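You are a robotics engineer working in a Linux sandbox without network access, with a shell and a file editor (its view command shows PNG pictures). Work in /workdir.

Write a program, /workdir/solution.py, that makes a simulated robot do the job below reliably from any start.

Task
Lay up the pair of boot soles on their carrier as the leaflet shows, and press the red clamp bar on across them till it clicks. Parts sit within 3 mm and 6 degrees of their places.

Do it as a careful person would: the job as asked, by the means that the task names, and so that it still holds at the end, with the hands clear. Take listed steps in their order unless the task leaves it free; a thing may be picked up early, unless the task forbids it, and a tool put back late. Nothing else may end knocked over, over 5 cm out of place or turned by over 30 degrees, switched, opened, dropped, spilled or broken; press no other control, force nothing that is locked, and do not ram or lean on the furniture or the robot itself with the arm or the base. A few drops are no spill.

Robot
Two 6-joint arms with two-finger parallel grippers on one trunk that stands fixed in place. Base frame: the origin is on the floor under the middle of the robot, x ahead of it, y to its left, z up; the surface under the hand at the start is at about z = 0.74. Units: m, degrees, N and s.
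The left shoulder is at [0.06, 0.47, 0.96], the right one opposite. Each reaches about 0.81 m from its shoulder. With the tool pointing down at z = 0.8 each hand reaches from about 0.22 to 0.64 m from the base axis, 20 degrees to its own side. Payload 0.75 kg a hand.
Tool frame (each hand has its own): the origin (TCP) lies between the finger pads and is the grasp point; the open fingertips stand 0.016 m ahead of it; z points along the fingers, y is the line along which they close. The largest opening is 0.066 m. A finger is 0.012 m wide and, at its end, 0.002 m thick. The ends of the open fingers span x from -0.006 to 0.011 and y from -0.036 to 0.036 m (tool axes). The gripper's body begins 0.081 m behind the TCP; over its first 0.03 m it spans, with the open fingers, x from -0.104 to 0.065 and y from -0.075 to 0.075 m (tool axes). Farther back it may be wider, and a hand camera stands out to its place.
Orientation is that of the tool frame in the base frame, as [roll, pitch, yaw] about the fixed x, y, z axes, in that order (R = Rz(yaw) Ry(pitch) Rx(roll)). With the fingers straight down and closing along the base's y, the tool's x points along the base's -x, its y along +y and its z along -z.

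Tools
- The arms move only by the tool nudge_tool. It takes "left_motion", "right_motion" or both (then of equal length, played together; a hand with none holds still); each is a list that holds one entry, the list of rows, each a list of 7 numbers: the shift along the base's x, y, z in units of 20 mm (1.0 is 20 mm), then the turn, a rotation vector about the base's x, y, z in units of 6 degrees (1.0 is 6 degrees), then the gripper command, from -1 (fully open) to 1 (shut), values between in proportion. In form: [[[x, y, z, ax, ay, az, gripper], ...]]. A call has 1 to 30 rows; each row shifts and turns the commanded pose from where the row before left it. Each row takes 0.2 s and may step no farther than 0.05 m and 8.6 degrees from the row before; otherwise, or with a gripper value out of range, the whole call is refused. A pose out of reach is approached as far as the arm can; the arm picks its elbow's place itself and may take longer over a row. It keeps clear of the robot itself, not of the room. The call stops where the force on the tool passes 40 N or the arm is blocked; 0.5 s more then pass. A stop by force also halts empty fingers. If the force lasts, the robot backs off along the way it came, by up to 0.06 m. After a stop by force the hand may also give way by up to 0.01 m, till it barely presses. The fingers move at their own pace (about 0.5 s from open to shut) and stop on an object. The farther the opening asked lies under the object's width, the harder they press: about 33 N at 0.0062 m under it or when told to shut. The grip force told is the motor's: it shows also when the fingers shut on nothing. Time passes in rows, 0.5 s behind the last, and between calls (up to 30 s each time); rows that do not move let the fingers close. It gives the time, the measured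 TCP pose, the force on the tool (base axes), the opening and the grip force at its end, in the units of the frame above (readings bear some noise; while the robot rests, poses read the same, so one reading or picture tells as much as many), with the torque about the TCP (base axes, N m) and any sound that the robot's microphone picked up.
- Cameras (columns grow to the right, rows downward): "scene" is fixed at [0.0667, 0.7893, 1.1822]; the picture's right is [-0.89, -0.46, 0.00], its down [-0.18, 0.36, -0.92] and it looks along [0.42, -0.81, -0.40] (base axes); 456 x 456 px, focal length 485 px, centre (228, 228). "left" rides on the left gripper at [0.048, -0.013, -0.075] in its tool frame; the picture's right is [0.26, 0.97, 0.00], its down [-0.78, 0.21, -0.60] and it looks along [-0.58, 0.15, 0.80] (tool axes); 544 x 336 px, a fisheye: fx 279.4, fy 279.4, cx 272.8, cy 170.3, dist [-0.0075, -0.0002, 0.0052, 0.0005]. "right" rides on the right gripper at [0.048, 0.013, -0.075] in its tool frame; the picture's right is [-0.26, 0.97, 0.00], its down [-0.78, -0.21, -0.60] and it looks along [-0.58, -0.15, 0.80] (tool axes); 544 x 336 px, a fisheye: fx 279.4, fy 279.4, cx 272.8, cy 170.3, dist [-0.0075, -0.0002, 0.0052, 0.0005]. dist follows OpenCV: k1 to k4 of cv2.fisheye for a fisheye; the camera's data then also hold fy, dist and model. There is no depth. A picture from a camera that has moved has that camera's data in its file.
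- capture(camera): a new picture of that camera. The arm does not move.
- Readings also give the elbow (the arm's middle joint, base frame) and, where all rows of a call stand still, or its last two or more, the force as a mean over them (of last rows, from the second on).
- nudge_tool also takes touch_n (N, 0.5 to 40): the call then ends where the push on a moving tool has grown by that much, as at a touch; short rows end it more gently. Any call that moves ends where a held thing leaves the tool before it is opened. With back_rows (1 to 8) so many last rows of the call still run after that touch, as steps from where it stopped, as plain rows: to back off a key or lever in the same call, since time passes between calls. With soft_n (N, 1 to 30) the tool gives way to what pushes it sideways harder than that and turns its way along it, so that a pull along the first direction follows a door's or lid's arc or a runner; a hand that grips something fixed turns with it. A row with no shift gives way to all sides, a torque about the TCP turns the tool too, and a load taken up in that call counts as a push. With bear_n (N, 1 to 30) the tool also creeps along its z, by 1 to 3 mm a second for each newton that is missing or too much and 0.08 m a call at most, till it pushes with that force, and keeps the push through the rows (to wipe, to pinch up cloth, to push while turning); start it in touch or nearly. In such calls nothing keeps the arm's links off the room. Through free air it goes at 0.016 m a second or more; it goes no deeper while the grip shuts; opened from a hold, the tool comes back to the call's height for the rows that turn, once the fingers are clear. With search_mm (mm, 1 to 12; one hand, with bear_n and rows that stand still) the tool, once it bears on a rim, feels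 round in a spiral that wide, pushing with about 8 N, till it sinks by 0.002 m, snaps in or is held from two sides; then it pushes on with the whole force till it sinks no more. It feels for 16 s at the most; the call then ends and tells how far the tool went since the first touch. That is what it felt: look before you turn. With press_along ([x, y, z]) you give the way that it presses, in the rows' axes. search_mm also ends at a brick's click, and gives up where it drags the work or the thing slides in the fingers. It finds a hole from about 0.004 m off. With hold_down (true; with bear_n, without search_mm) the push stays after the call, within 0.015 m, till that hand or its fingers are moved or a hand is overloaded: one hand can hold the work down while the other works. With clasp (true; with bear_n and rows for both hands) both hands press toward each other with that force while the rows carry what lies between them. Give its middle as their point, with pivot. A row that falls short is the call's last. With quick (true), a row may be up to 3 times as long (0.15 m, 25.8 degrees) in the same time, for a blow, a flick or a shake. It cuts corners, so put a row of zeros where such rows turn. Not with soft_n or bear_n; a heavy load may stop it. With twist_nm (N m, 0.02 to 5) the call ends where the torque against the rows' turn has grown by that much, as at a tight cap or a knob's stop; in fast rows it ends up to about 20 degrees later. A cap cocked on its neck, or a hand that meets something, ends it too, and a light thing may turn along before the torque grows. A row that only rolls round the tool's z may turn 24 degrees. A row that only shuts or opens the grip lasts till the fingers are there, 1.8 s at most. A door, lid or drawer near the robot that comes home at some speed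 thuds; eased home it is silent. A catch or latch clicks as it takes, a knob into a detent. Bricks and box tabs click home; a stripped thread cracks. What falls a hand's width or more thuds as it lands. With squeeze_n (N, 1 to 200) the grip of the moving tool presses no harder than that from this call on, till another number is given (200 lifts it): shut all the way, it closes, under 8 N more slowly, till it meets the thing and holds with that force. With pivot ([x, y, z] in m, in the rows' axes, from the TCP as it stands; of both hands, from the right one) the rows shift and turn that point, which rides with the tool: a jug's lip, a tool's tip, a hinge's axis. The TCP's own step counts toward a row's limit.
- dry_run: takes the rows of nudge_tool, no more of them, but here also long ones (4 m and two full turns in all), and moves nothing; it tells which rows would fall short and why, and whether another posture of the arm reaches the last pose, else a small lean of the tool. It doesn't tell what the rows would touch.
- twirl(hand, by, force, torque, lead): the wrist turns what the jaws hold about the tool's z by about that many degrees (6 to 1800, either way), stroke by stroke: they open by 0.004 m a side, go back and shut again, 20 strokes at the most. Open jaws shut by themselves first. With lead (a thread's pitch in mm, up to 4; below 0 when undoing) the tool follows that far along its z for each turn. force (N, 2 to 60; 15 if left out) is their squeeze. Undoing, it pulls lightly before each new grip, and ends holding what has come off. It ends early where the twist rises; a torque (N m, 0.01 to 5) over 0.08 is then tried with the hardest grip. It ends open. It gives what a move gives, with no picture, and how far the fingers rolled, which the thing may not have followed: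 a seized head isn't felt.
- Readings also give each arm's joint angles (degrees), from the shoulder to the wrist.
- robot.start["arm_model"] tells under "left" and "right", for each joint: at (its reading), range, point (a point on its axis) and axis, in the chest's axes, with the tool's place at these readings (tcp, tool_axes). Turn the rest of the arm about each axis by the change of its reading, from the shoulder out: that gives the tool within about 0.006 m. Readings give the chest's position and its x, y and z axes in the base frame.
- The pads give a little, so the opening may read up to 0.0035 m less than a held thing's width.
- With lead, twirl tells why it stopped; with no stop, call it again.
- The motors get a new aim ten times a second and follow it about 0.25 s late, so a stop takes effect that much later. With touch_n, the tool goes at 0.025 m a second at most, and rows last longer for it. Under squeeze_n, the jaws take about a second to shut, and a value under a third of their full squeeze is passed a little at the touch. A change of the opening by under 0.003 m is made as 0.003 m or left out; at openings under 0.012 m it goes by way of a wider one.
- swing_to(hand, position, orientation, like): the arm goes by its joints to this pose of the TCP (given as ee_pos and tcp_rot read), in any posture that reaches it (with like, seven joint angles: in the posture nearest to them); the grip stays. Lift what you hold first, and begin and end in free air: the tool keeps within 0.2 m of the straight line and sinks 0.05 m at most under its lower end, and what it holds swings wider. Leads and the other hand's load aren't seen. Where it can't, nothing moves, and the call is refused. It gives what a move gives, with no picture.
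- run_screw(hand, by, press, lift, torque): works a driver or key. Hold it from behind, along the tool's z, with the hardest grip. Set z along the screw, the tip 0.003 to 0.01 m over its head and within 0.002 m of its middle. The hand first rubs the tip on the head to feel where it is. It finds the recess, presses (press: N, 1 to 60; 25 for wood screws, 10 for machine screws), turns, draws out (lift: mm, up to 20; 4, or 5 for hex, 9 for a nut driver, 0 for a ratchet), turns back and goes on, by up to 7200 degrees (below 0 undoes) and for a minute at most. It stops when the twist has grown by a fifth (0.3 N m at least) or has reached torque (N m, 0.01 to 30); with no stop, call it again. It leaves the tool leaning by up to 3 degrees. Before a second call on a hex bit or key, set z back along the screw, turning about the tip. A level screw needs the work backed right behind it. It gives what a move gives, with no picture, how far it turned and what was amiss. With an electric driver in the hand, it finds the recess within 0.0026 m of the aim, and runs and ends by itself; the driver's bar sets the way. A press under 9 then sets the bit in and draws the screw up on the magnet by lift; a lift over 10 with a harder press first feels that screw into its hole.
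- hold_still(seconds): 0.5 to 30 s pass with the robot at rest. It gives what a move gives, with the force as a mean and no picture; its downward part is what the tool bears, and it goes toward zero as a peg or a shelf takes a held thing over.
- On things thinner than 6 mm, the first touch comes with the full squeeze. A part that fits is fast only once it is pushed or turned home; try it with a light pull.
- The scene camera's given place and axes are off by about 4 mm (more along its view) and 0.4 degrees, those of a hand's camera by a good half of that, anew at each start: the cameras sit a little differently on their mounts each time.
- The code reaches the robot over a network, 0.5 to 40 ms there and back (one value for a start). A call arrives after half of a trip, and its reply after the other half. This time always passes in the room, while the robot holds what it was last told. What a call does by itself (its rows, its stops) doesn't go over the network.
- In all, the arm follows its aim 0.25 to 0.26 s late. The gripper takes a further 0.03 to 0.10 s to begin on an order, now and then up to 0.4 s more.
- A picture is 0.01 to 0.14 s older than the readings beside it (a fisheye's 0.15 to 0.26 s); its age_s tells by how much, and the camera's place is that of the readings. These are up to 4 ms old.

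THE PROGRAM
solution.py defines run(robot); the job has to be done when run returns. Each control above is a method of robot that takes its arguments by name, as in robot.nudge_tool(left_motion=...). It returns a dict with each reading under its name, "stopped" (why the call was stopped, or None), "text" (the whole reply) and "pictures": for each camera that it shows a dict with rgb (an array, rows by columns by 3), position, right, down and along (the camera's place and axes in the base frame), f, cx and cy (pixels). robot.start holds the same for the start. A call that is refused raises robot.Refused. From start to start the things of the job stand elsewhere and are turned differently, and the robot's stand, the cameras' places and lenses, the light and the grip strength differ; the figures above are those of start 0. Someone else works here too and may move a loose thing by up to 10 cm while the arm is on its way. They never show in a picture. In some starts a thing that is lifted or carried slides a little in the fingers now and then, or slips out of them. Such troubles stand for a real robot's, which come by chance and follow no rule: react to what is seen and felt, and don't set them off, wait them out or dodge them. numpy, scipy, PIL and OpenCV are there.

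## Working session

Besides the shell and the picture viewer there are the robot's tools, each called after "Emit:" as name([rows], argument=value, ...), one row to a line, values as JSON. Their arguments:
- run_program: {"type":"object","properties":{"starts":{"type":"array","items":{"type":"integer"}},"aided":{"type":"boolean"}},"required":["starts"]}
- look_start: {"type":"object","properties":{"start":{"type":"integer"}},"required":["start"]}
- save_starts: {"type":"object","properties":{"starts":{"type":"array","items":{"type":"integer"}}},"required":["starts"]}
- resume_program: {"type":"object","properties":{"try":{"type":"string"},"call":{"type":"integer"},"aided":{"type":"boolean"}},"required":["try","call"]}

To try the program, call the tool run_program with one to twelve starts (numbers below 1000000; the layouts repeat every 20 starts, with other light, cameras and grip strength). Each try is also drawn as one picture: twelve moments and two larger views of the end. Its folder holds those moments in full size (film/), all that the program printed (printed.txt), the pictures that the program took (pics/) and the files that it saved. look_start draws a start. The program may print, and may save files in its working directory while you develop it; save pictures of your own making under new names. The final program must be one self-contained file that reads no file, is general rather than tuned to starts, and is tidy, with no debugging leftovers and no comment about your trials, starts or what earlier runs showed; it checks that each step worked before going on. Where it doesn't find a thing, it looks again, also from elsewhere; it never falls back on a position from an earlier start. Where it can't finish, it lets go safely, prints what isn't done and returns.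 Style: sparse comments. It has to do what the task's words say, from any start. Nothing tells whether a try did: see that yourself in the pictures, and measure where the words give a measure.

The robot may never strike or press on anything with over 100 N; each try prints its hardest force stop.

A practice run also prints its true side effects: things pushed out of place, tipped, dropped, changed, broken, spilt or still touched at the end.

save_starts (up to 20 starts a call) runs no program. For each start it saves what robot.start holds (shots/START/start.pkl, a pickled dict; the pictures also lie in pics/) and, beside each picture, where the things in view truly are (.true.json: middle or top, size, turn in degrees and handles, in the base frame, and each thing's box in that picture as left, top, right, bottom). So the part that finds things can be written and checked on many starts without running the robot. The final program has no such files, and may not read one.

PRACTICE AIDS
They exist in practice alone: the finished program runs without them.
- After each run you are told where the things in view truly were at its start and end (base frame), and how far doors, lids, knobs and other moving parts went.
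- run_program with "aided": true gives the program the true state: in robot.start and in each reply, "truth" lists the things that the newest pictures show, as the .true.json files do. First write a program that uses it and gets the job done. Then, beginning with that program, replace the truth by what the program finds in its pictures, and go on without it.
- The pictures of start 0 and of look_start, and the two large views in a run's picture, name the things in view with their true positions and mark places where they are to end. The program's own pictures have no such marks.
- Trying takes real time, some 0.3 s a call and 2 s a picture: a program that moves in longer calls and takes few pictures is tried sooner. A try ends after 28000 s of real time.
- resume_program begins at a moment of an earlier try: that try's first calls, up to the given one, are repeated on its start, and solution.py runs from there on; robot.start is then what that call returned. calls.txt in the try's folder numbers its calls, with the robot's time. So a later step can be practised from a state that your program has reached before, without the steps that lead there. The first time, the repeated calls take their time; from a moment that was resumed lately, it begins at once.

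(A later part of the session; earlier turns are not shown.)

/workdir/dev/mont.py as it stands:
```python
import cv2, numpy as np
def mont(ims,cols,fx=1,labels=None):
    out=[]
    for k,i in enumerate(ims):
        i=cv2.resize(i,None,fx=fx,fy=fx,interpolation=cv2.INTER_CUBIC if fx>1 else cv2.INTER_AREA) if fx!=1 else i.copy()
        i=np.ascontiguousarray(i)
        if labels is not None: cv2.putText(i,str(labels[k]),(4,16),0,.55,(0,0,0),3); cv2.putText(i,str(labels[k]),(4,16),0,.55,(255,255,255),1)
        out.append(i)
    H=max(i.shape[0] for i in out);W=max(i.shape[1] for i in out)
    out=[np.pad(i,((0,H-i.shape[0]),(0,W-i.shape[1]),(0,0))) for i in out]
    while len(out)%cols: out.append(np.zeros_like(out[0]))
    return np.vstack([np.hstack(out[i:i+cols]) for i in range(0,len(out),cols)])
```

```bash
cd /workdir; python3 dev/s.py '030*' | fold -w 230
```

```text
== 030_start140
36 lehecu l10 l10 p1. | 72 rihecu r10 p1. | 92 lesh l15 p2. | 124 rish r10 p1. | 145 lefopa l25 p1. | 170 rifopa r25 p1. | 193 leheco l10 p2. | 225 riheco r10 p1. | 253 letogu l35 p1. | 274 ritogu r35 p4.......... i[2.5 -0.8 -0.1 
w0.8]. | 347 lein r-15 p1 l5 p1. | 398 riin l-15 p1 r5 p1... | 453 clba r25 p1. | 474 reach 15 {481 snap} 25 i[-0.3 3.1 1.8 w0.9].
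== 030_start141
 | 36 reach | 40 post | 47 lehecu l10 p1. | 70 rihecu r10 p1. | 100 lesh l20 p1. | 122 rish r10 p1. | 148 lefopa l25 p1 l40 p3. | 208 rifopa r25 p1. | 232 leheco l10 p1. | 253 riheco r10 r10 p1. | 290 letogu l35 p1 l40 p1. | 334 r
itogu r45 p1...... i[-0.1 -0.4 2.7 w0.9].... | 371 lein r-20 p1. | 396 riin l40 p1 r0 p1... | 457 clba r15 p1. | 480 reach 15 {485 snap} 25.
== 030_start143
36 lehecu l10 p1. | 60 rihecu r10 p1. | 94 lesh l15 p4. | 145 rish r35 p3. | 196 lefopa l10 p1. | 222 rifopa r15 p1 r40 p4. | 306 leheco l10 p2. | 340 riheco r10 p1. | 369 letogu l20 p1. | 390 ritogu r40 p1........... | 435 lein r
35(10.1) p1 l0 p2. | 490 riin l-10 p1.. | 527 clba r35 p1. | 554 reach 15 {561 snap} 25.
== 030_start146
 | 36 reach | 42 post | 49 lehecu l10 p1. | 68 rihecu r10 p2. | 104 lesh l10 p6. | 168 rish r15 p1. | 190 lefopa l20 p1. | 212 rifopa r25 p1 r40 p3. | 286 leheco l10 p1. | 310 riheco r10 p5. | 377 letogu l30 p1. | 405 ritogu r-40(
16.3) p1 r45 p1........... | 460 lein r30(10.5) <470 SLIP>.......... r0(15.1) p1 r-30(10.7) p1 l0 p1. | 560 riin l-20 <568 SLIP>...... l25 p1.. | 642 clba r10 p1 r40 p1. | 680 reach 15 {687 snap} 25.
== 030_start147
36 lehecu l10 p1. | 64 rihecu r10 p5. | 114 lesh l10 p1. | 142 rish r10 p1. | 166 lefopa l20 p1. | 192 rifopa r15 p1. | 218 leheco l10 p1. | 243 riheco r10 p2. | 274 letogu l30 p1. | 299 ritogu r20 p1 r25 p1........... | 358 lein 
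r-10 p1 l0 p1. | 400 riin l-10 p1 r0 p1... | 453 clba r15 p1. | 478 reach 15 {485 snap} 25.
== 030_start148
 | 37 reach | 41 post | 48 lehecu l10 p1. | 68 rihecu r10 p1. | 99 lesh l15 p1. | 125 rish r10 p1. | 149 lefopa l30 p1. | 184 rifopa r30 p4. | 233 leheco l10 p1. | 255 riheco r10 p1. | 283 letogu l40 p2. | 327 ritogu r35 p2..... i
[-0.7 -0.6 2.3 w0.8]..... | 382 lein r-25(11.9) p1 l0 <409 SLIP>.. i[-1.0 -3.5 -3.2 w0.7] i[0.5 -0.8 5.7 w0.7] i[0.5 -0.8 5.7 w0.7]...... | 443 leheco l10 <451 the left heel counter is not seen in the hand>.......... | 484 lein l1
0 p1 l-10 p1. | 526 riin l25 p1 r5 p1. | 567 reach | 571 post. i[0.8 -1.3 4.5 w0.9]. | 593 clba r30 p1. | 615 reach 15 25 {621 snap} 30.
== 030_start153
 | 36 reach | 40 post | 47 lehecu l10 p1. | 78 rihecu r10 p1. | 107 lesh l15 p4. | 161 rish r10 p2. | 187 lefopa l30 p1. | 210 rifopa r30 p2. | 249 leheco l10 p3. | 283 riheco r10 p1. | 309 letogu l40 p2. | 337 ritogu r25 p1 r40 p
1 <382 the carrier is not seen where it was> r40 p5........... | 473 lein r25(10.6) p1 l25 p1 l10 p1. | 534 riin l25 p1 r5 p1... | 596 clba r20 p1. | 623 reach 15 25 {629 snap} 30.
== 030_start154
36 lehecu l10 p1. | 58 rihecu r10 p1. | 80 lesh l25 p1. | 101 rish r10 p1. | 122 lefopa l20 p1 r30 p1. | 173 rifopa r10 p1. | 195 leheco l10 p1. | 217 riheco r10 p1. | 242 letogu l40 p1. | 267 ritogu r15 p4...... i[1.9 -1.5 -2.0 w
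0.9] i[3.3 0.2 -2.4 w0.9]..... | 339 lein r0 <349 SLIP>..... i[1.9 -1.6 -2.0 w0.9] i[2.7 0.1 -1.6 w0.9]..... | 384 lehecu l-50(inf). <396 there is no way to take the left heel cushion> | 398 lein r15 p2. | 430 riin l40 p1 r0 p2...
. | 496 clba r10 p1. | 519 reach 15 {524 snap} 25.
== 030_start157
 | 36 reach | 40 post | 47 lehecu l10 p1. | 79 rihecu r10 p2. | 108 lesh l25 p6. | 181 rish r10 p4. | 239 lefopa l25 p1 l40 p1. | 284 rifopa r25 p2. | 323 leheco l10 p3. | 356 riheco r10 p4. | 402 letogu l40(9.1) p1 l45 p1. | 450 
ritogu r40 p2 i[-1.1 1.1 2.4 w0.8]..... i[0.4 0.1 2.7 w0.8].... | 494 lein r0 <504 SLIP>.......... r35 p2. | 579 riin l40(10.3) p1 r0 p1. | 621 reach | 625 post.. | 647 clba r-20 p7 i[4.9 -0.2 0.5 w0.6] i[-0.4 -1.0 9.1 w0.7] <710 
the clamp bar does not sit in its place> r40 p6. | 763 reach 15 25 {769 snap} 30.
== 030_start158
 | 36 reach | 42 post | 49 lehecu l10 p1. | 69 rihecu r10 r10 p1. | 101 lesh l10 p3. | 147 rish r20 p2. | 188 lefopa l20 p1. | 212 rifopa r40 p1. | 239 leheco l10 p1. | 261 riheco r10 p1. | 287 letogu l30 p1. | 307 ritogu r35 p1 r
45 p1........... | 362 lein r30(9.2) p1 l10 p1. | 406 riin l-20 p1... | 445 clba r10 p1 r40 p7. | 518 reach 15 {525 snap} 25.
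== 030_start177
 | 36 reach | 40 post | 47 lehecu l10 l10 l10 p1. | 109 rihecu r10 p1. | 131 lesh l35 p1. | 160 rish r10 p1. | 181 lefopa l30(11.5) p1 l45 p1. | 222 rifopa r25 p4. | 271 leheco l10 p2. | 305 riheco r10 p2. | 346 letogu l40 p1 l45 
p1. | 386 ritogu r40 p2...... i[0.5 -0.9 2.7 w0.8].... | 430 lein r0 p1 r30 p1. | 477 riin l40(9.9) p1 r0 p1 r0 p1. | 542 reach | 546 post... | 568 clba r-20 p1. | 591 reach 15 25 {597 snap} 30.
== 030_start197
 | 36 reach | 40 post | 47 lehecu l10 p4. | 103 rihecu r10 p3. | 141 lesh l25 l25 p3. | 209 rish r10 p1. | 233 lefopa l25 p1 l40 p2. | 295 rifopa r25 <306 SLIP> r35 <330 the fingers missed the right forefoot pad> r35 <337 SLIP> r3
5 <347 SLIP> r40 p2. | 382 leheco l10 p1. | 405 riheco r10 p1. | 430 letogu l40 p1 l45 p1. | 472 ritogu r40 p1. i[-0.5 -0.1 1.9 w0.8].... i[1.1 -0.3 2.9 w0.8].... | 513 lein r0 p1 r30 p1. | 563 riin l40(9.5) p1 r0 p1. | 609 reach 
| 613 post.. | 635 clba r-25 p7 i[-6.8 -0.8 -0.8 w0.8] i[-4.3 -4.9 -4.5 w0.4] <715 the clamp bar does not sit in its place> r45 r45(27.1) p3 i[3.2 1.7 -0.6 w0.2] i[3.4 1.7 -1.2 w0.2] <767 the clamp bar does not sit in its place> r
30 p1. | 791 reach 15 {796 snap} 25.
```

```bash
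cd /workdir; cat dev/n.sh; dev/n.sh 030_start157 647 765 170 | grep -v -E ' (carrier|dry) ' | head -90
```

```text
#!/bin/bash
# n.sh run from to width : condensed notes
grep -v ' carrier sh\| held sh\| held wide\| shut \| put \| at  ' /workdir/runs/$1/notes.txt | awk -v a=${2:-37} -v b=${3:-9999} '$1+0>=a && $1+0<=b' | sed 's/ t[0-9]* / /; s/  */ /g; s/\[ /[/' | cut -c1-${4:-110}
647 left heel counter sh0.89 n96 [0.67 -0.09 -0.29 -0.45 0.2 1.29 0.89 0.49]
647 inspect [0.67 -0.09 -0.29 -0.45 0.2 1.29 0.89]
647 plan clamp bar right 4.2 -20
651 clamp bar sh0.93 n177 [6.75 2.41 2.54 0.77 0.4 -0.1 0.93 0.72]
665 poke [1.4 -3.09 -0.1 3.5 8.59 12.35 3.1 ]
670 poke [1.51 -3.29 -0. 3.59 7.69 13.81 2.9 ]
675 poke [2.58 -5.91 -0.26 6.81 8.42 10.49 5.4 ]
684 poke [2.08 1.35 -0.05 2.43 8.57 12.11 1.2 ]
691 poke [-1.91 -3.81 0.25 4.61 10.27 14.91 0.1 ]
696 poke [4.06 -2.65 0.22 4.51 6.99 19.45 -0.5 ]
701 poke [0.58 0.58 0.17 0.96 4.27 16.81 1.9 ]
708 clamp bar sh0.62 n41 [4.94 -0.21 0.45 0.01 -0. -2.17 0.62 0.01]
708 inspect [4.94 -0.21 0.45 0.01 -0. -2.17 0.62]
710 clamp bar sh0.74 n109 [-0.43 -1.04 9.05 0.67 -0.03 -0.12 0.74 0.67]
710 inspect [-0.43 -1.04 9.05 0.67 -0.03 -0.12 0.74]
710 TROUBLE the clamp bar does not sit in its place
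712 plan clamp bar right 2.1 40
714 clamp bar sh0.85 n67 [-2.03 -2.09 0.38 0.32 -0.07 2.34 0.85 0.99]
727 poke [1.32 -1.08 -0.08 1.76 8.49 14.32 6.9 ]
734 poke [1.6 -1.81 -0.09 2.5 9. 13.9 7.1 ]
739 poke [3.67 -4.76 0.29 5.6 9.16 14.49 4.9 ]
744 poke [1.76 0.69 0.09 1.93 10.41 13. 2.6 ]
751 poke [-1.13 -3.78 -0.12 3.99 10.91 12.82 3.8 ]
756 poke [3.59 0.5 0.19 3.65 2.21 2.6 1.2 ]
763 clamp bar sh0.95 n107 [-0.61 -0.16 1.48 0.05 0.47 0.1 0.95 0.47]
763 inspect [-0.61 -0.16 1.48 0.05 0.47 0.1 0.95]
763 reach right 1.579190648108829 45 -25
```

```bash
cd /workdir; cat dev/calls.py; python3 dev/calls.py 030_start157 655 712 'clamp bar' | cut -c1-200
```

```text
import pickle,sys,numpy as np
np.set_printoptions(precision=1,suppress=True,linewidth=200)
L=pickle.load(open(f'/workdir/runs/{sys.argv[1]}/log.pkl','rb')); keys=sys.argv[4:]
for i in range(int(sys.argv[2]),min(int(sys.argv[3])+1,len(L))):
    n,kw,r=L[i]
    if not isinstance(r,dict): print(i,n,r); continue
    if n=='capture': print(i,'pic',[(t['name'][-7:],(np.array(t['centre'])*1000).round().astype(int).tolist(),t.get('yaw'),t.get('tilt')) for t in r.get('truth',[]) if any(k in t['name'] for k in keys)]); continue
    h=kw.get('hand') or ('left' if 'left_motion' in kw else 'right')
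    print(i,h[0],len(kw.get(h+'_motion',[[]])[0]),np.array(r[h+'_ee_pos'])*1000,'F',np.array(r[h+'_force']),'gap %.1f'%(r[h+'_finger_gap']*1000),r.get('stopped') or '',r.get('heard') or '')
655 r 2 [ 551.7 -512.   767.2] F [1.4 1.  0.2] gap 22.9  
656 r 8 [ 551.1 -511.8  789.8] F [ 2.6 -0.5 -1.3] gap 22.9  
657 pic [('amp bar', [605, -512, 779], 179.0, 0)]
658 r 30 [ 564.8 -108.   827.2] F [-2.4 -1.3  0.1] gap 22.9  
659 r 1 [ 564.6 -108.5  827.2] F [-0.6 -0.1 -0.8] gap 22.9  
660 pic [('amp bar', [566, -51, 813], -90.0, 0)]
661 r 9 [ 564.2 -108.7  821. ] F [-3.5 -1.2 -0.7] gap 22.9  
662 r 7 [ 564.4 -108.3  828.2] F [ 0.8  0.9 -1.8] gap 22.9  
663 r 9 [ 566.8 -108.5  825.5] F [ 0.8  1.6 -1.4] gap 22.9  
664 r 8 [ 568.3 -107.3  818.1] F [3.8 1.  3.1] gap 22.9  
665 pic [('amp bar', [570, -50, 805], -91.0, 2)]
666 r 7 [ 568.2 -106.9  828.6] F [ 0.1 -0.9 -1.6] gap 22.9  
667 pic [('amp bar', [570, -49, 816], -91.0, 2)]
668 r 9 [ 566.6 -107.9  826.8] F [ 2.7  1.4 -0.5] gap 22.9  
669 r 8 [ 568.2 -107.1  817.5] F [0.7 0.3 2.9] gap 22.9  
670 pic [('amp bar', [570, -49, 805], -91.0, 2)]
671 r 7 [ 567.9 -107.2  824.4] F [ 4.6  4.4 -0.4] gap 22.9  
672 pic [('amp bar', [570, -50, 812], -91.0, 2)]
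673 r 8 [ 568.1 -107.9  821.4] F [-3.1 -1.6 -1.3] gap 22.9  
674 r 8 [ 570.5 -105.8  817.4] F [5.3 1.5 5.4] gap 23.2  
675 pic [('amp bar', [572, -48, 805], -91.0, 2)]
676 r 7 [ 569.9 -106.7  824.5] F [ 5.   3.2 -1.1] gap 22.9  
677 pic [('amp bar', [572, -49, 813], -91.0, 2)]
678 r 10 [ 565.7 -105.4  831.7] F [ 3.1  1.2 -0.2] gap 22.9  
679 r 6 [ 566.9 -104.5  839.2] F [ 4.5  2.9 -0.5] gap 22.9  
680 r 11 [ 560.5 -109.4  824.2] F [-2.3 -1.1 -0.1] gap 22.9  
681 r 6 [ 559.  -110.6  826.4] F [ 4.8  3.3 -1.9] gap 22.9  
682 r 8 [ 562.1 -108.9  823.3] F [-1.2  0.1 -0.7] gap 22.9  
683 r 8 [ 563.7 -107.2  817.6] F [-2.5 -1.4  1.2] gap 22.9  
684 pic [('amp bar', [565, -50, 805], -91.0, 2)]
685 r 7 [ 563.3 -107.7  826.2] F [ 5.6  3.2 -0.5] gap 22.9  
686 pic [('amp bar', [565, -50, 814], -91.0, 1)]
687 r 8 [ 567.2 -109.3  824. ] F [ 4.6  2.7 -0.4] gap 22.9  
688 r 6 [ 566.7 -109.2  831.5] F [-3.7 -2.3 -0.5] gap 22.9  
689 r 9 [ 566.7 -111.5  821.4] F [ 3.7  2.3 -1.3] gap 22.9  
690 r 8 [ 568.8 -111.2  819.8] F [-5.9 -4.2  0.1] gap 22.9  
691 pic [('amp bar', [570, -54, 808], -90.0, 2)]
692 r 7 [ 568.  -111.2  826.9] F [ 5.4  3.4 -0.9] gap 22.9  
693 pic [('amp bar', [570, -54, 814], -90.0, 2)]
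694 r 9 [ 566.6 -106.2  825.1] F [ 1.   0.5 -0.9] gap 22.9  
695 r 8 [ 567.8 -105.   818.6] F [-3.8 -1.9 -0.5] gap 22.9  
696 pic [('amp bar', [569, -48, 808], -90.0, 4)]
697 r 7 [ 568.3 -104.6  834.9] F [ 2.3  1.9 -0.5] gap 22.9  
698 pic [('amp bar', [570, -47, 825], -90.0, 4)]
699 r 11 [ 562.8 -109.6  821.6] F [ 3.   1.7 -0.8] gap 22.9  
700 r 8 [ 564.4 -108.5  816.2] F [1.5 1.3 1.9] gap 22.9  
701 pic [('amp bar', [566, -52, 805], -90.0, 4)]
702 r 1 [ 564.2 -108.5  816.4] F [ 2.5  1.9 -0.7] gap 22.9  
703 r 2 [ 564.  -108.2  816.5] F [ 1.5  1.4 -0.2] gap 38.9  
704 r 13 [ 564.6 -107.9  870.7] F [0.2 0.1 0.5] gap 38.9  
705 r 2 [ 561.4 -109.9  849.2] F [ 3.2  2.9 -1.9] gap 66.1  
706 pic [('amp bar', [566, -52, 805], -89.0, 6)]
707 r 18 [518.6 -74.8 889.4] F [-2.  -1.3  0.1] gap 66.1  
708 pic [('amp bar', [566, -52, 805], -89.0, 6)]
709 r 30 [550.  -50.  890.1] F [-0.6 -0.6 -0.6] gap 66.1  
710 pic [('amp bar', [566, -52, 805], -89.0, 6)]
711 r 15 [497.9 -29.5 970.2] F [-1.  -0.4  0. ] gap 66.1  
712 pic [('amp bar', [566, -52, 805], -89.0, 6)]
```

```bash
cd /workdir; awk '$1+0>=620 && $1+0<=765' runs/030_start157/notes.txt | grep -E 'carrier|held|poke' | sed 's/  */ /g' | cut -c1-130; python3 dev/calls.py 030_start157 655 760 'clamp bar' 'carrier' | grep pic | cut -c1-150
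```

```text
621 t1326 carrier sh0.91 n158 [-0.08 -0.66 0.7 -0.08 0.19 -0.01]
623 t1331 carrier sh0.88 n87 [ 1.12 0.54 0.35 0.23 -0.01 -0.11]
632 t1348 carrier sh0.94 n131 [-0.1 -1.22 -1.42 0.12 0.19 -0.44]
634 t1352 carrier sh0.94 n96 [ 3.25 2.02 2.31 0.07 -0.36 0.12]
636 t1357 carrier sh0.71 n165 [-1.05 -1.79 -1.55 5.49 -1.42 -0.19]
639 t1366 carrier sh0.95 n141 [-0.81 1.42 -0.68 0.11 0.12 -0.06]
642 t1379 carrier sh0.87 n150 [-0.49 0.69 0.56 0.01 -0.27 -0.1 ]
644 t1384 carrier sh0.92 n100 [ 0.11 0.93 -0.53 0.11 0.06 -0.09]
647 t1393 carrier sh0.95 n148 [-0.2 1.06 -0.17 -0.09 0.03 -0.04]
657 t1416 held sh0.91 n101 [-1.67 0.11 0.07 0.16 0.53 -0.29]
660 t1424 held sh0.93 n101 [ 0.15 0.01 0.15 0.08 0.06 -0.01]
665 t1432 held sh0.94 n101 [-0.55 0.01 0.13 0.09 -0.3 0.06]
665 t1432 poke [ 1.4 -3.09 -0.1 3.5 8.59 12.35 3.1 ]
667 t1434 held sh0.92 n101 [-0.56 0.01 0.11 0.11 -0.31 0.07]
670 t1439 held sh0.91 n100 [-0.7 0.04 0.29 0.15 -1.29 0.2 ]
670 t1439 poke [ 1.51 -3.29 -0. 3.59 7.69 13.81 2.9 ]
672 t1441 held sh0.91 n99 [-0.78 0.06 0.25 0.14 -1.52 0.3 ]
675 t1445 held sh0.93 n101 [-0.81 0.02 0.19 0.15 -1.31 0.16]
675 t1445 poke [ 2.58 -5.91 -0.26 6.81 8.42 10.49 5.4 ]
677 t1447 held sh0.89 n99 [-0.07 0.03 0.26 0.14 -2.36 0.27]
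684 t1460 held sh0.90 n100 [-0.1 0.01 0.28 0.14 -2.73 0.27]
684 t1460 poke [ 2.08 1.35 -0.05 2.43 8.57 12.11 1.2 ]
686 t1462 held sh0.90 n100 [-0.09 0.03 0.28 0.13 -2.85 0.31]
691 t1471 held sh0.91 n100 [ 0.01 -0.01 0.3 0.12 -3.79 0.29]
691 t1471 poke [-1.91 -3.81 0.25 4.61 10.27 14.91 0.1 ]
693 t1473 held sh0.90 n99 [-0.44 0.03 0.29 0.14 -3.94 0.36]
696 t1477 held sh0.91 n101 [-0.2 -0.02 0.38 0.19 -6.9 0.35]
696 t1477 poke [ 4.06 -2.65 0.22 4.51 6.99 19.45 -0.5 ]
698 t1480 held sh0.90 n101 [-0.16 -0.02 0.29 0.13 -6.79 0.31]
701 t1484 held sh0.91 n110 [ 0.07 0.11 -0.22 -0.07 -9.65 0.29]
701 t1484 poke [ 0.58 0.58 0.17 0.96 4.27 16.81 1.9 ]
708 t1495 carrier sh0.90 n94 [ 0.05 0.93 0.18 0.19 0.12 -0.08]
710 t1502 carrier sh0.90 n150 [ 0.53 0.26 0.1 0.28 -0.04 0.22]
712 t1506 carrier sh0.95 n136 [-0.48 -0.05 0.36 0.14 -0.08 0.02]
714 t1510 carrier sh0.92 n112 [-1.08 0.49 0.26 0.24 0.29 0.11]
720 t1520 held sh0.82 n80 [-0.33 0.32 -0.62 -0.38 5.33 -0.28]
720 t1520 held wide sh0.90 n78 [ 0.14 0.4 -0.44 0.11 6.19 -0.52]
720 t1520 carrier sh0.88 n69 [ 0.48 0.09 -0.23 0.47 0.1 0.24]
722 t1524 held sh0.89 n78 [ 0.02 0.02 0.03 0.04 0.01 -0. ]
722 t1524 carrier sh0.86 n81 [0.34 0.18 0.02 0.56 0.19 0.13]
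727 t1532 held sh0.91 n78 [0.02 0. 0.04 0.04 0.05 0.04]
727 t1532 carrier sh0.86 n73 [ 0.17 -0.09 0.52 -0.1 0.52 -0.06]
727 t1532 poke [ 1.32 -1.08 -0.08 1.76 8.49 14.32 6.9 ]
729 t1534 held sh0.92 n78 [0.01 0. 0.02 0.03 0.01 0.07]
729 t1534 carrier sh0.86 n86 [-0.28 -0.67 -3.06 0.44 0.47 0.03]
734 t1543 held sh0.91 n78 [ 0.03 -0.02 0.07 0.07 0.07 0.1 ]
734 t1543 carrier sh0.85 n70 [0.82 0.42 0.36 0.1 0.32 0.46]
734 t1543 poke [ 1.6 -1.81 -0.09 2.5 9. 13.9 7.1 ]
736 t1545 held sh0.89 n78 [ 0.01 -0. 0.02 0.03 0.16 0.1 ]
736 t1545 carrier sh0.86 n82 [1.01 0.05 0.12 0.67 0.12 0.26]
739 t1549 held sh0.92 n78 [0.02 0. 0.05 0.06 0.09 0.14]
739 t1549 carrier sh0.88 n72 [ 0.16 -0.23 0.23 0.12 0.28 0.1 ]
739 t1549 poke [ 3.67 -4.76 0.29 5.6 9.16 14.49 4.9 ]
741 t1552 held sh0.90 n78 [ 0.01 -0.01 0.03 0.04 0.11 0.16]
741 t1552 carrier sh0.87 n81 [ 0.07 -0.09 0.3 0.51 0.19 0.1 ]
744 t1556 held sh0.92 n78 [ 0.02 -0. 0.05 0.06 0.15 0.17]
744 t1556 carrier sh0.84 n75 [0.3 0.04 0.18 0.42 0.28 0.17]
744 t1556 poke [ 1.76 0.69 0.09 1.93 10.41 13. 2.6 ]
746 t1558 held sh0.87 n78 [0.02 0. 0.04 0.05 0.25 0.16]
746 t1558 carrier sh0.88 n80 [ 0.53 -0.44 -0.03 0.38 0.3 0.1 ]
751 t1566 held sh0.92 n78 [ 0.01 -0.01 0.03 0.04 0.1 0.21]
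751 t1566 carrier sh0.86 n82 [ 0.29 0.2 -0.01 0.39 0.19 0.07]
751 t1566 poke [-1.13 -3.78 -0.12 3.99 10.91 12.82 3.8 ]
753 t1568 held sh0.87 n78 [ 0.01 -0.01 0.01 0.02 0.16 0.22]
753 t1568 carrier sh0.84 n83 [-0.56 -0.29 -0.22 0.54 0.34 0.16]
756 t1573 held sh0.90 n78 [-0.01 -0.02 -0.02 -0.01 -0.1 0.26]
756 t1573 carrier sh0.88 n77 [0.32 0.08 0.11 0.51 0.23 0.11]
756 t1573 poke [3.59 0.5 0.19 3.65 2.21 2.6 1.2 ]
761 t1579 carrier sh0.82 n115 [ 0.23 -0.1 0.02 0.39 0.34 0.07]
763 t1584 carrier sh0.89 n99 [ 0.69 -0.78 -0.17 0.17 0.03 -0.1 ]
657 pic [('carrier', [566, -44, 769], -91.0, 0), ('amp bar', [605, -512, 779], 179.0, 0)]
660 pic [('carrier', [566, -44, 769], -91.0, 0), ('amp bar', [566, -51, 813], -90.0, 0)]
665 pic [('carrier', [566, -44, 769], -91.0, 0), ('amp bar', [570, -50, 805], -91.0, 2)]
667 pic [('carrier', [566, -44, 769], -91.0, 0), ('amp bar', [570, -49, 816], -91.0, 2)]
670 pic [('carrier', [566, -44, 769], -91.0, 0), ('amp bar', [570, -49, 805], -91.0, 2)]
672 pic [('carrier', [566, -44, 769], -91.0, 0), ('amp bar', [570, -50, 812], -91.0, 2)]
675 pic [('carrier', [566, -44, 769], -91.0, 0), ('amp bar', [572, -48, 805], -91.0, 2)]
677 pic [('carrier', [566, -44, 769], -91.0, 0), ('amp bar', [572, -49, 813], -91.0, 2)]
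684 pic [('carrier', [566, -44, 769], -91.0, 0), ('amp bar', [565, -50, 805], -91.0, 2)]
686 pic [('carrier', [566, -44, 769], -91.0, 0), ('amp bar', [565, -50, 814], -91.0, 1)]
691 pic [('carrier', [566, -44, 769], -91.0, 0), ('amp bar', [570, -54, 808], -90.0, 2)]
693 pic [('carrier', [566, -44, 769], -91.0, 0), ('amp bar', [570, -54, 814], -90.0, 2)]
696 pic [('carrier', [566, -44, 769], -91.0, 0), ('amp bar', [569, -48, 808], -90.0, 4)]
698 pic [('carrier', [566, -44, 769], -91.0, 0), ('amp bar', [570, -47, 825], -90.0, 4)]
701 pic [('carrier', [566, -44, 769], -91.0, 0), ('amp bar', [566, -52, 805], -90.0, 4)]
706 pic [('carrier', [566, -44, 769], -91.0, 0), ('amp bar', [566, -52, 805], -89.0, 6)]
708 pic [('carrier', [566, -44, 769], -91.0, 0), ('amp bar', [566, -52, 805], -89.0, 6)]
710 pic [('carrier', [566, -44, 769], -91.0, 0), ('amp bar', [566, -52, 805], -89.0, 6)]
712 pic [('carrier', [566, -44, 769], -91.0, 0), ('amp bar', [566, -52, 805], -89.0, 6)]
714 pic [('carrier', [566, -44, 769], -91.0, 0), ('amp bar', [566, -52, 805], -89.0, 6)]
720 pic [('carrier', [566, -44, 769], -91.0, 0), ('amp bar', [562, -53, 826], -90.0, 6)]
722 pic [('carrier', [566, -44, 769], -91.0, 0), ('amp bar', [564, -50, 810], -91.0, 1)]
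727 pic [('carrier', [566, -44, 769], -91.0, 0), ('amp bar', [568, -47, 805], -91.0, 2)]
729 pic [('carrier', [566, -44, 769], -91.0, 0), ('amp bar', [565, -49, 808], -91.0, 1)]
734 pic [('carrier', [566, -44, 769], -91.0, 0), ('amp bar', [568, -47, 805], -91.0, 2)]
736 pic [('carrier', [566, -44, 769], -91.0, 0), ('amp bar', [567, -48, 812], -91.0, 1)]
739 pic [('carrier', [567, -44, 769], -91.0, 0), ('amp bar', [571, -45, 806], -90.0, 2)]
741 pic [('carrier', [567, -44, 769], -91.0, 0), ('amp bar', [569, -46, 814], -91.0, 2)]
744 pic [('carrier', [567, -44, 769], -91.0, 0), ('amp bar', [566, -47, 805], -90.0, 1)]
746 pic [('carrier', [567, -44, 769], -91.0, 0), ('amp bar', [564, -48, 813], -91.0, 1)]
751 pic [('carrier', [567, -44, 769], -91.0, 0), ('amp bar', [570, -50, 805], -91.0, 1)]
753 pic [('carrier', [567, -44, 769], -91.0, 0), ('amp bar', [568, -50, 812], -91.0, 1)]
756 pic [('carrier', [567, -44, 769], -91.0, 0), ('amp bar', [566, -45, 796], -90.0, 0)]
```

```bash
cd /workdir; cat dev/replay.py; cat src/d_vision.py
```

```text
"""replay a run through its own solution.py (or the current sources) and collect the notes with views"""
import sys,pickle,glob,cv2,numpy as np
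exec(open('/workdir/dev/mont.py').read())
class End(BaseException): pass
class Fake:
    class Refused(Exception): pass
    def __init__(s,run,stop):
        s.dir=glob.glob(f'/workdir/runs/{run}')[0]; s.log=pickle.load(open(s.dir+'/log.pkl','rb')); s.start=s.log[0][2]; s.k=0; s.stop=stop
        s.files=sorted((f for f in glob.glob(s.dir+'/pics/*.png') if not f.split('/')[-1].startswith('000')),key=lambda f:int(f.split('/')[-1].split('_')[0]))[-sum(l[0]=='capture' for l in s.log):]
    def __getattr__(s,name):
        def call(**kw):
            s.k+=1
            if s.k>=len(s.log) or s.k>s.stop: raise End
            n,k,r=s.log[s.k]
            if n!=name: print('diverged at',s.k,n,name); raise End
            if isinstance(r,str): raise s.Refused(r)
            return dict(r,pictures={c:dict(p,rgb=cv2.imread(s.files.pop(0))[...,::-1].copy()) for c,p in r.get('pictures',{}).items()})
        return call
def replay(run,stop=10**9,current=False,patch=None,want=None):
    G={}; F=Fake(run,stop); N=[]
    src=''.join(open(f).read() for f in sorted(glob.glob('/workdir/src/[a-y]_*.py'))) if current else open(F.dir+'/solution.py').read().split('\nimport pickle, traceback')[0]
    exec(compile(src,'sol','exec'),G)
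    def note(what,view,fit,shape,free,data):
        if want is not None and F.k not in want: return
        if view is not None: import copy; view=copy.copy(view)
        N.append(dict(call=F.k,what=what,view=view,fit=fit,shape=shape,free=free,data=data))
    G['note']=note
    init=G['View'].__init__; old=[]
    def vinit(v,*a):
        init(v,*a); old.append(v)
        if len(old)>14: o=old.pop(0); o.likeness={}
    G['View'].__init__=vinit
    if patch: patch(G)
    if 'SKIP' in open(F.dir+'/notes.txt').read():
        _lay=G['Job'].lay
        def lay(s,part):
            try: _lay(s,part)
            except G['Trouble'] as t: G['note']('SKIP',None,None,None,None,str(t))
        G['Job'].lay=lay
    G['job']=job=G['Job'](F)
    try: job.work()
    except (End,TypeError): pass
    except G['Trouble'] as e: print('Trouble',e)
    return G,N
def draw(G,n,fx=1.2,T=None):
    v=n['view']; im=v.rgb[...,::-1].copy(); im[n['free']==0]=im[n['free']==0]*.8+[0,0,30]
    im=cv2.resize(im.clip(0,255).astype(np.uint8),None,fx=fx,fy=fx,interpolation=cv2.INTER_CUBIC)
    for u in (G['outline'](v,n['shape'],n['fit'].T if T is None else T,n['free'])[1]+.5)*fx-.5: cv2.circle(im,(int(u[0]*16),int(u[1]*16)),10,(255,0,255),-1,cv2.LINE_AA,4)
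    cv2.putText(im,'%d %s %.2f'%(n['call'],n['what'],n['fit'].share),(4,16),0,.55,(0,0,0),3); cv2.putText(im,'%d %s %.2f'%(n['call'],n['what'],n['fit'].share),(4,16),0,.55,(255,255,255),1)
    return im
np.set_printoptions(precision=2,suppress=True,linewidth=190)
if __name__=='__main__':
    want=[a.split(':') for a in sys.argv[2:]]
    G,N=replay(sys.argv[1],max(int(w[0]) for w in want),want=[int(w[0]) for w in want]); ims=[]
    for w in want:
        c=[n for n in N if n['call']==int(w[0]) and n['view'] is not None and (w[1] in n['what'] if len(w)>1 else True)]
        ims.append(draw(G,c[-1]))
    cv2.imwrite('/workdir/v/a.png',mont(ims,min(3,len(ims))))


# ---------------------------------------------------------------- pictures


def mount(hand):
    s = SIDE[hand]
    return shift(47.7, -12.8 * s, -74.8) @ turn(2, -14.85 * s) @ turn(1, -36.64) @ turn(2, 90)


def ramp(value, zero, one):
    return np.clip((value - zero) / (one - zero), 0, 1)


def sample(image, uv):
    flat = np.clip(uv, -9, 9999).reshape(-1, 2).astype(np.float32)
    rows = np.resize(flat, (-(-len(flat) // 1024) or 1, 1024, 2))
    values = cv2.remap(image, rows, None, cv2.INTER_LINEAR, borderMode=cv2.BORDER_REPLICATE)
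    return values.reshape(-1, *image.shape[2:])[:len(flat)].reshape(uv.shape[:-1] + image.shape[2:])


class View:
    """A hand camera's picture. Its pose, T, is the best estimate of the true one."""

    def __init__(self, picture, arm, white):
        self.hand, self.opening = arm.hand, arm.opening
        self.rgb = picture['rgb'].astype(np.float32)
        self.focal, self.middle, self.dist = np.array([picture['f'], picture['fy']]), np.array([picture['cx'], picture['cy']]), picture['dist']
        axes = Rotation.from_matrix(np.array([picture['right'], picture['down'], picture['along']]).T).as_matrix()
        self.T = pose(axes, np.array(picture['position']) * 1000)
        self.q = arm.q + np.linalg.lstsq(jacobian(arm.hand, arm.q), gap_between(self.T @ inv(mount(arm.hand)), fk(arm.hand, arm.q)), rcond=None)[0]
        self.white = white
        self.frame = np.zeros(self.rgb.shape[:2], np.uint8)
        v, u = np.indices(self.frame.shape)
        self.frame[3:-3, 3:-3] = 1
        self.frame[np.hypot(u - self.middle[0], v - self.middle[1]) > 295] = 0
        self.free = self.frame
        self.likeness = {}

    def project(self, X, T=np.eye(4)):
        c = apply(inv(self.T) @ T, X)
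        r = norm(c[..., :2]) + 1e-9
        a = np.minimum(np.arctan2(r, c[..., 2]), 1.6)
        return c[..., :2] * (a * np.polyval([*self.dist[::-1], 1], a * a) / r)[..., None] * self.focal + self.middle

    def paint(self, cells, T, grow=0, scale=1):
        mask = np.zeros(np.multiply(self.frame.shape, scale), np.uint8)
        for cell in cells:
            uv = (self.project(cell, T) + 0.5) * scale - 0.5
            cv2.fillConvexPoly(mask, cv2.convexHull((uv * 16).astype(np.int32)), 1, 8, 4)
        return cv2.dilate(mask, cv2.getStructuringElement(cv2.MORPH_ELLIPSE, (2 * grow + 1,) * 2)) if grow else mask

    def hide_fingers(self, tool):
        cells = [(c[:, None] + (c - c[:, None]) * np.array([0, 0.25, 0.5])[:, None, None, None]).reshape(-1, 3) for c in fingers(WEDGE, self.opening)]
        self.free = self.frame & ~self.paint(cells, tool, 3) & ~self.paint(fingers(BOSS, self.opening), tool, 5) & 1

    def without(self, parts):
        """The pixels that show neither the fingers nor any of these parts."""
        mask = self.free
        for part in parts:
            mask = mask & ~self.paint(part.shape.cells, part.pose, 4) & 1
        return mask

    def colour(self, name):
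        """How much each pixel looks like a thing of that colour, 0 to 1. A clipped channel may truly be brighter."""
        if name not in self.likeness:
            rgb = cv2.GaussianBlur(self.rgb, (0, 0), 0.7)
            clipped, rgb = ramp(rgb, 242, 252), rgb / self.white.astype(np.float32)
            self.likeness[name] = np.max([likeness(rgb + clipped * (gain * rgb.max(2, keepdims=True) - rgb), name) for gain in (1, 1.18)], 0)
        return self.likeness[name]


def outline(view, shape, T, free):
    """The visible edge points of a shape, their pixels, and the outward normals and tones there."""
    X, along, out, tone = shape.edges(apply(inv(T), view.T[:3, 3]))
    uv = view.project(X, T)
    n = unit(view.project(X + along * 0.01, T) - uv)[:, ::-1] * [1, -1]
    spread = (n * (view.project(X + out * 0.01, T) - uv)).sum(1) * 100
    n *= np.sign(spread)[:, None]
    seen = (sample(free, uv) > 0) & (abs(spread) > 0.4)
    if shape.cells:
        seen &= (tone != 0) | (sample(view.paint(shape.cells, T, scale=2), (uv + n * 1.5) * 2 + 0.5) == 0)
    return X[seen], uv[seen], n[seen], tone[seen, None]


def find_edges(view, colour, uv, n, tone, reach):
    """Offset along each normal to the likeliest edge, and whether there is one."""
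    s = np.arange(-reach - 2.5, reach + 2.6, 0.5)
    line = uv[:, None] + n[:, None] * s[:, None]
    slope = gaussian_filter1d(sample(view.rgb, line), 1.2, axis=1, order=1) * 2
    like = sample(view.colour(colour), line)
    strength = np.where(tone, -tone * slope.mean(2), norm(slope) / 1.7)
    worth = np.where(tone, 1, 0.15 + np.clip(np.roll(like, 4, 1) - np.roll(like, -4, 1), 0, 1))
    peak = (strength > np.roll(strength, 1, 1)) & (strength >= np.roll(strength, -1, 1)) & (strength > 2.5) & (abs(s) <= reach)
    score = np.where(peak, worth * np.sqrt(abs(strength)) * np.exp(-1.5 * (s / reach) ** 2), 0)
    k = score.argmax(1).clip(1, len(s) - 2)
    a, b, c = (strength[np.arange(len(k)), k + d] for d in (-1, 0, 1))
    return s[k] + (0.25 * (a - c) / np.minimum(a - 2 * b + c, -1e-6)).clip(-0.5, 0.5), score.max(1) > 0


class Fit:
    """Pose of a shape refined on its edges in some views. A prior is a pose and its spread in the axes of a frame."""

    def __init__(self, views, shape, colour, T, spread, prior=None, frame=None, free=None):
        prior = T if prior is None else prior
        frame = pose(np.eye(3), apply(prior, shape.centre)) if frame is None else frame
        free = free or [view.free for view in views]
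        stiffness = np.diag(1 / np.square(spread))
        self.T = T
        for reach in np.maximum(np.array([6, 5, 4, 3, 2, 2]) * shape.grain, 2):
            away = gap_between(inv(frame) @ self.T @ inv(prior) @ frame, np.eye(4))
            H, b, misses = stiffness.copy(), -stiffness @ away, []
            for view, mask in zip(views, free):
                X, uv, n, tone = outline(view, shape, self.T, mask)
                if len(X) < 3:
                    continue
                offset, found = find_edges(view, colour, uv, n, tone, reach)
                X = apply(inv(frame) @ self.T, X)
                G = np.stack([((view.project(X + d * 0.01, frame) - uv) * n).sum(1) * 100 for d in np.eye(3)], 1)
                J = np.hstack([G, np.radians(np.cross(X, G))])
                weight = found / (1 + (offset / (0.25 * reach)) ** 2) / (0.4 * reach) ** 2
                H += J.T * weight @ J
                b += J.T * weight @ offset
                misses += list(np.where(found, abs(offset), 9))
            self.T = frame @ twist(np.linalg.solve(H, b)) @ inv(frame) @ self.T
        self.count = len(misses)
        self.share = np.sum(np.exp(-0.5 * np.square(np.divide(misses, 0.8 if len(views) == 1 else 1.3)))) / (self.count + 5)
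        self.covariance = inv(H)


JITTER = np.vstack([np.zeros(6), np.random.default_rng(0).normal(size=(200, 6))])


def lock(views, shape, colour, T, span, spread, frame=None, free=None, tries=3):
    """Search the poses within a span of T for the shape's contrast, and refine the best of them."""
    frame = pose(np.eye(3), apply(T, shape.centre)) if frame is None else frame
    free = free or [view.free for view in views]
    moved = lambda d: frame @ shift(*d.T[:3]) @ turn(0, d.T[3]) @ turn(1, d.T[4]) @ turn(2, d.T[5]) @ inv(frame) @ T
    likes = [cv2.GaussianBlur(np.dstack([view.colour(colour), view.colour('light')]), (0, 0), 1.5 * shape.grain) for view in views]

    def contrast(d, about):
        score = -0.5 * np.square(d / spread).sum(1)
        for view, mask, like in zip(views, free, likes):
            X, _, n, tone = (a[::len(a) // 200 + 1] for a in outline(view, shape, about, mask))
            uv, n = view.project(X, moved(d)), 2.5 * shape.grain * n
            step = np.tanh(3 / shape.grain * (sample(like, uv - n) - sample(like, uv + n)))
            score += (np.where(tone.T, tone.T * step[..., 1], step[..., 0]) * sample(mask, uv)).sum(1)
        return score

    grid = np.stack(np.meshgrid(*[np.linspace(-s, s, 2 * int(min(np.ceil(s / 2), 6)) + 1) for s in span]), -1).reshape(-1, 6)
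    score, fits = contrast(grid, T), []
    for _ in range(tries):
        best = grid[score.argmax()]
        score[abs(grid - best).max(1) < 3.1] = -np.inf
        for scale in (1, 1, 0.6, 0.4) * (shape.grain < 1):
            near = best + JITTER * scale * np.minimum(spread, 2) / 1.5
            best = near[contrast(near, moved(best)).argmax()]
        fits.append(Fit(views, shape, colour, moved(best), spread, T, frame, free))
        if fits[-1].share > 0.8 or np.isinf(score).all():
            break
    return max(fits, key=lambda fit: fit.share)


def search(views, free, shape, colour, z, box, yaws, count=2, cell=2.5):
    """Level poses at height z, anywhere in a box of the table, at which all views show the shape's colour and none around it."""
    x, y = np.meshgrid(np.arange(box[0], box[1], cell), np.arange(box[2], box[3], cell), indexing='ij')
    points = np.vstack([shape.inside, shape.outside])
    weights = np.r_[np.full(len(shape.inside), 1 / len(shape.inside)), np.full(len(shape.outside), -1 / len(shape.outside))]
    floors = np.round((points[:, 2] - points[0, 2]) / 8) * 8 + points[0, 2]
    centre = shape.centre * [1, 1, 0]
    half = int(norm(points[:, :2] - centre[:2]).max() / cell) + 2
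    scores = np.zeros((len(yaws),) + x.shape, np.float32)
    for floor in np.unique(floors):
        uvs = [view.project(np.stack([x, y, np.full_like(x, z + floor)], -1)) for view in views]
        like = np.array([sample(view.colour(colour), uv) for view, uv in zip(views, uvs)])
        seen = np.array([sample(mask, uv) for mask, uv in zip(free, uvs)]) > 0
        layer = np.where(seen.any(0), (np.where(seen, like, 9).min(0) + (like * seen).sum(0) / np.maximum(seen.sum(0), 1)) / 2, 0.2)
        for score, yaw in zip(scores, yaws):
            kernel = np.zeros((2 * half + 1,) * 2, np.float32)
            i, j, _ = (np.round(apply(turn(2, yaw), points[floors == floor] - centre) / cell).astype(int) + half).T
            np.add.at(kernel, (i, j), weights[floors == floor])
            score += cv2.filter2D(layer.astype(np.float32), -1, kernel)
    found = []
    for _ in range(count):
        k, i, j = np.unravel_index(scores.argmax(), scores.shape)
        found.append((scores[k, i, j], level(x[i, j], y[i, j], z, yaws[k]) @ shift(*-centre)))
        scores[abs(wrap(np.array(yaws) - yaws[k])) < 35, max(i - 5, 0):i + 6, max(j - 5, 0):j + 6] = -9
    return found


def covered(view, shape, colour, T, free):
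    """The likeness of each pixel that the shape would fill."""
    return view.colour(colour)[(view.paint(shape.cells, T) & free).view(bool)]


def tumble(views, free, shape, colour, T):
    """The pose about where T is, however tilted, in which the shape covers most of its colour."""
    random, middle = np.random.default_rng(0), shift(*shape.centre)
    scored = lambda P: (sum((covered(view, shape, colour, P, mask) - 0.45).sum() for view, mask in zip(views, free)), P)
    pool = [scored(T)]
    for scale in np.geomspace(1, 0.05, 16):
        pool += [scored(P @ middle @ twist(random.normal(size=6) * scale * np.repeat([8, 30], 3)) @ inv(middle))
                 for _, P in pool for _ in range(120 // len(pool))]
        pool = sorted(pool, key=lambda entry: -entry[0])[:8]
    T = pool[0][1]
    return T if T[2, 2] > 0 or isinstance(shape, Wall) else T @ middle @ turn(0, 180) @ inv(middle)


# ---------------------------------------------------------------- where the arms and the carrier truly are


class Calibration:
    """Kalman filter over each arm's joint offsets, flex and camera mount, and the carrier's x, y and yaw, at first and now."""
    SPREAD = [2, 2, 2, 3, 3, 3] + [0.08, 0.15, 0.5, 1.0] + [0.2, 0.2, 0.2, 0.3, 0.3, 0.3]

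    def __init__(self):
        self.P = np.diag(np.square(self.SPREAD * 2 + [0] * 6))
        self.x = np.zeros(len(self.P))
        self.mounts, self.mounted = {hand: mount(hand) for hand in SIDE}, dict.fromkeys(SIDE, False)

    def block(self, hand):
        return np.arange(len(self.SPREAD)) + len(self.SPREAD) * (hand == 'right')

    def offsets(self, hand, q, x=None):
        own = (self.x if x is None else x)[self.block(hand)]
        return own[:6] + np.r_[0, own[6:10], 0] * (gravity(hand, q) - [0, 8, 4, 0, 0, 0])

    def tool(self, hand, q, x=None):
        return fk(hand, q + self.offsets(hand, q, x))

    def mount(self, hand, x=None):
        return shift(*FINGERTIP) @ twist((self.x if x is None else x)[self.block(hand)][10:]) @ shift(*-FINGERTIP) @ self.mounts[hand]

    def camera(self, view, x=None):
        return self.tool(view.hand, view.q, x) @ self.mount(view.hand, x)

    def reading(self, hand, q):
        """What the joints read when they truly stand at q."""
        return q - self.offsets(hand, q - self.offsets(hand, q))

    def carrier(self, x=None):
        a, b, yaw = (self.x if x is None else x)[-3:]
        return level(a, b, 0, yaw)

    def desk(self):
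        """Where the carrier stood at first; the boards lie to either side of that."""
        return self.carrier(self.x[:-3])

    def begin(self, T):
        self.x[-6:] = [T[0, 3], T[1, 3], heading(T)] * 2
        self.P[-6:, -6:] = np.tile(np.diag([40, 40, 10]) ** 2, (2, 2))

    def doubt(self, hand):
        self.P[self.block(hand), self.block(hand)] += np.square(self.SPREAD) / 50

    def loosen(self, mm, T=None):
        if T is not None:
            self.x[-3:] = T[0, 3], T[1, 3], heading(T)
        self.P[-3:, -3:] += np.diag([mm, mm, mm / 4]) ** 2

    def update(self, view, fit):
        """Take in a fit of the carrier in a view."""
        seen, middle = inv(view.T) @ fit.T, shift(*CARRIER.centre)
        miss = lambda x: gap_between(self.camera(view, x) @ seen @ middle, self.carrier(x) @ middle)
        noise = 4 * fit.covariance + np.diag([0.4] * 3 + [0.1] * 3) ** 2
        x = self.x.copy()
        for _ in range(2):
            r = miss(x)
            H = np.zeros((6, len(x)))
            for k in [*self.block(view.hand), -3, -2, -1]:
                H[:, k] = (r - miss(x + np.eye(len(x))[k] * 1e-3)) * 1e3
            K = self.P @ H.T @ inv(H @ self.P @ H.T + noise)
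            x = self.x + K @ (r + H @ (x - self.x))
        self.x, self.P = x, self.P - K @ H @ self.P
        self.P = (self.P + self.P.T) / 2
        view.T = self.camera(view)
        view.carrier = view.T @ seen
```

```bash
cd /workdir; time python3 dev/replay.py 030_start157 660:held 665:held 701:held 722:carrier 744:held 744:carrier
```

```text
real	1m4.541s
user	1m0.578s
sys	0m4.528s
```

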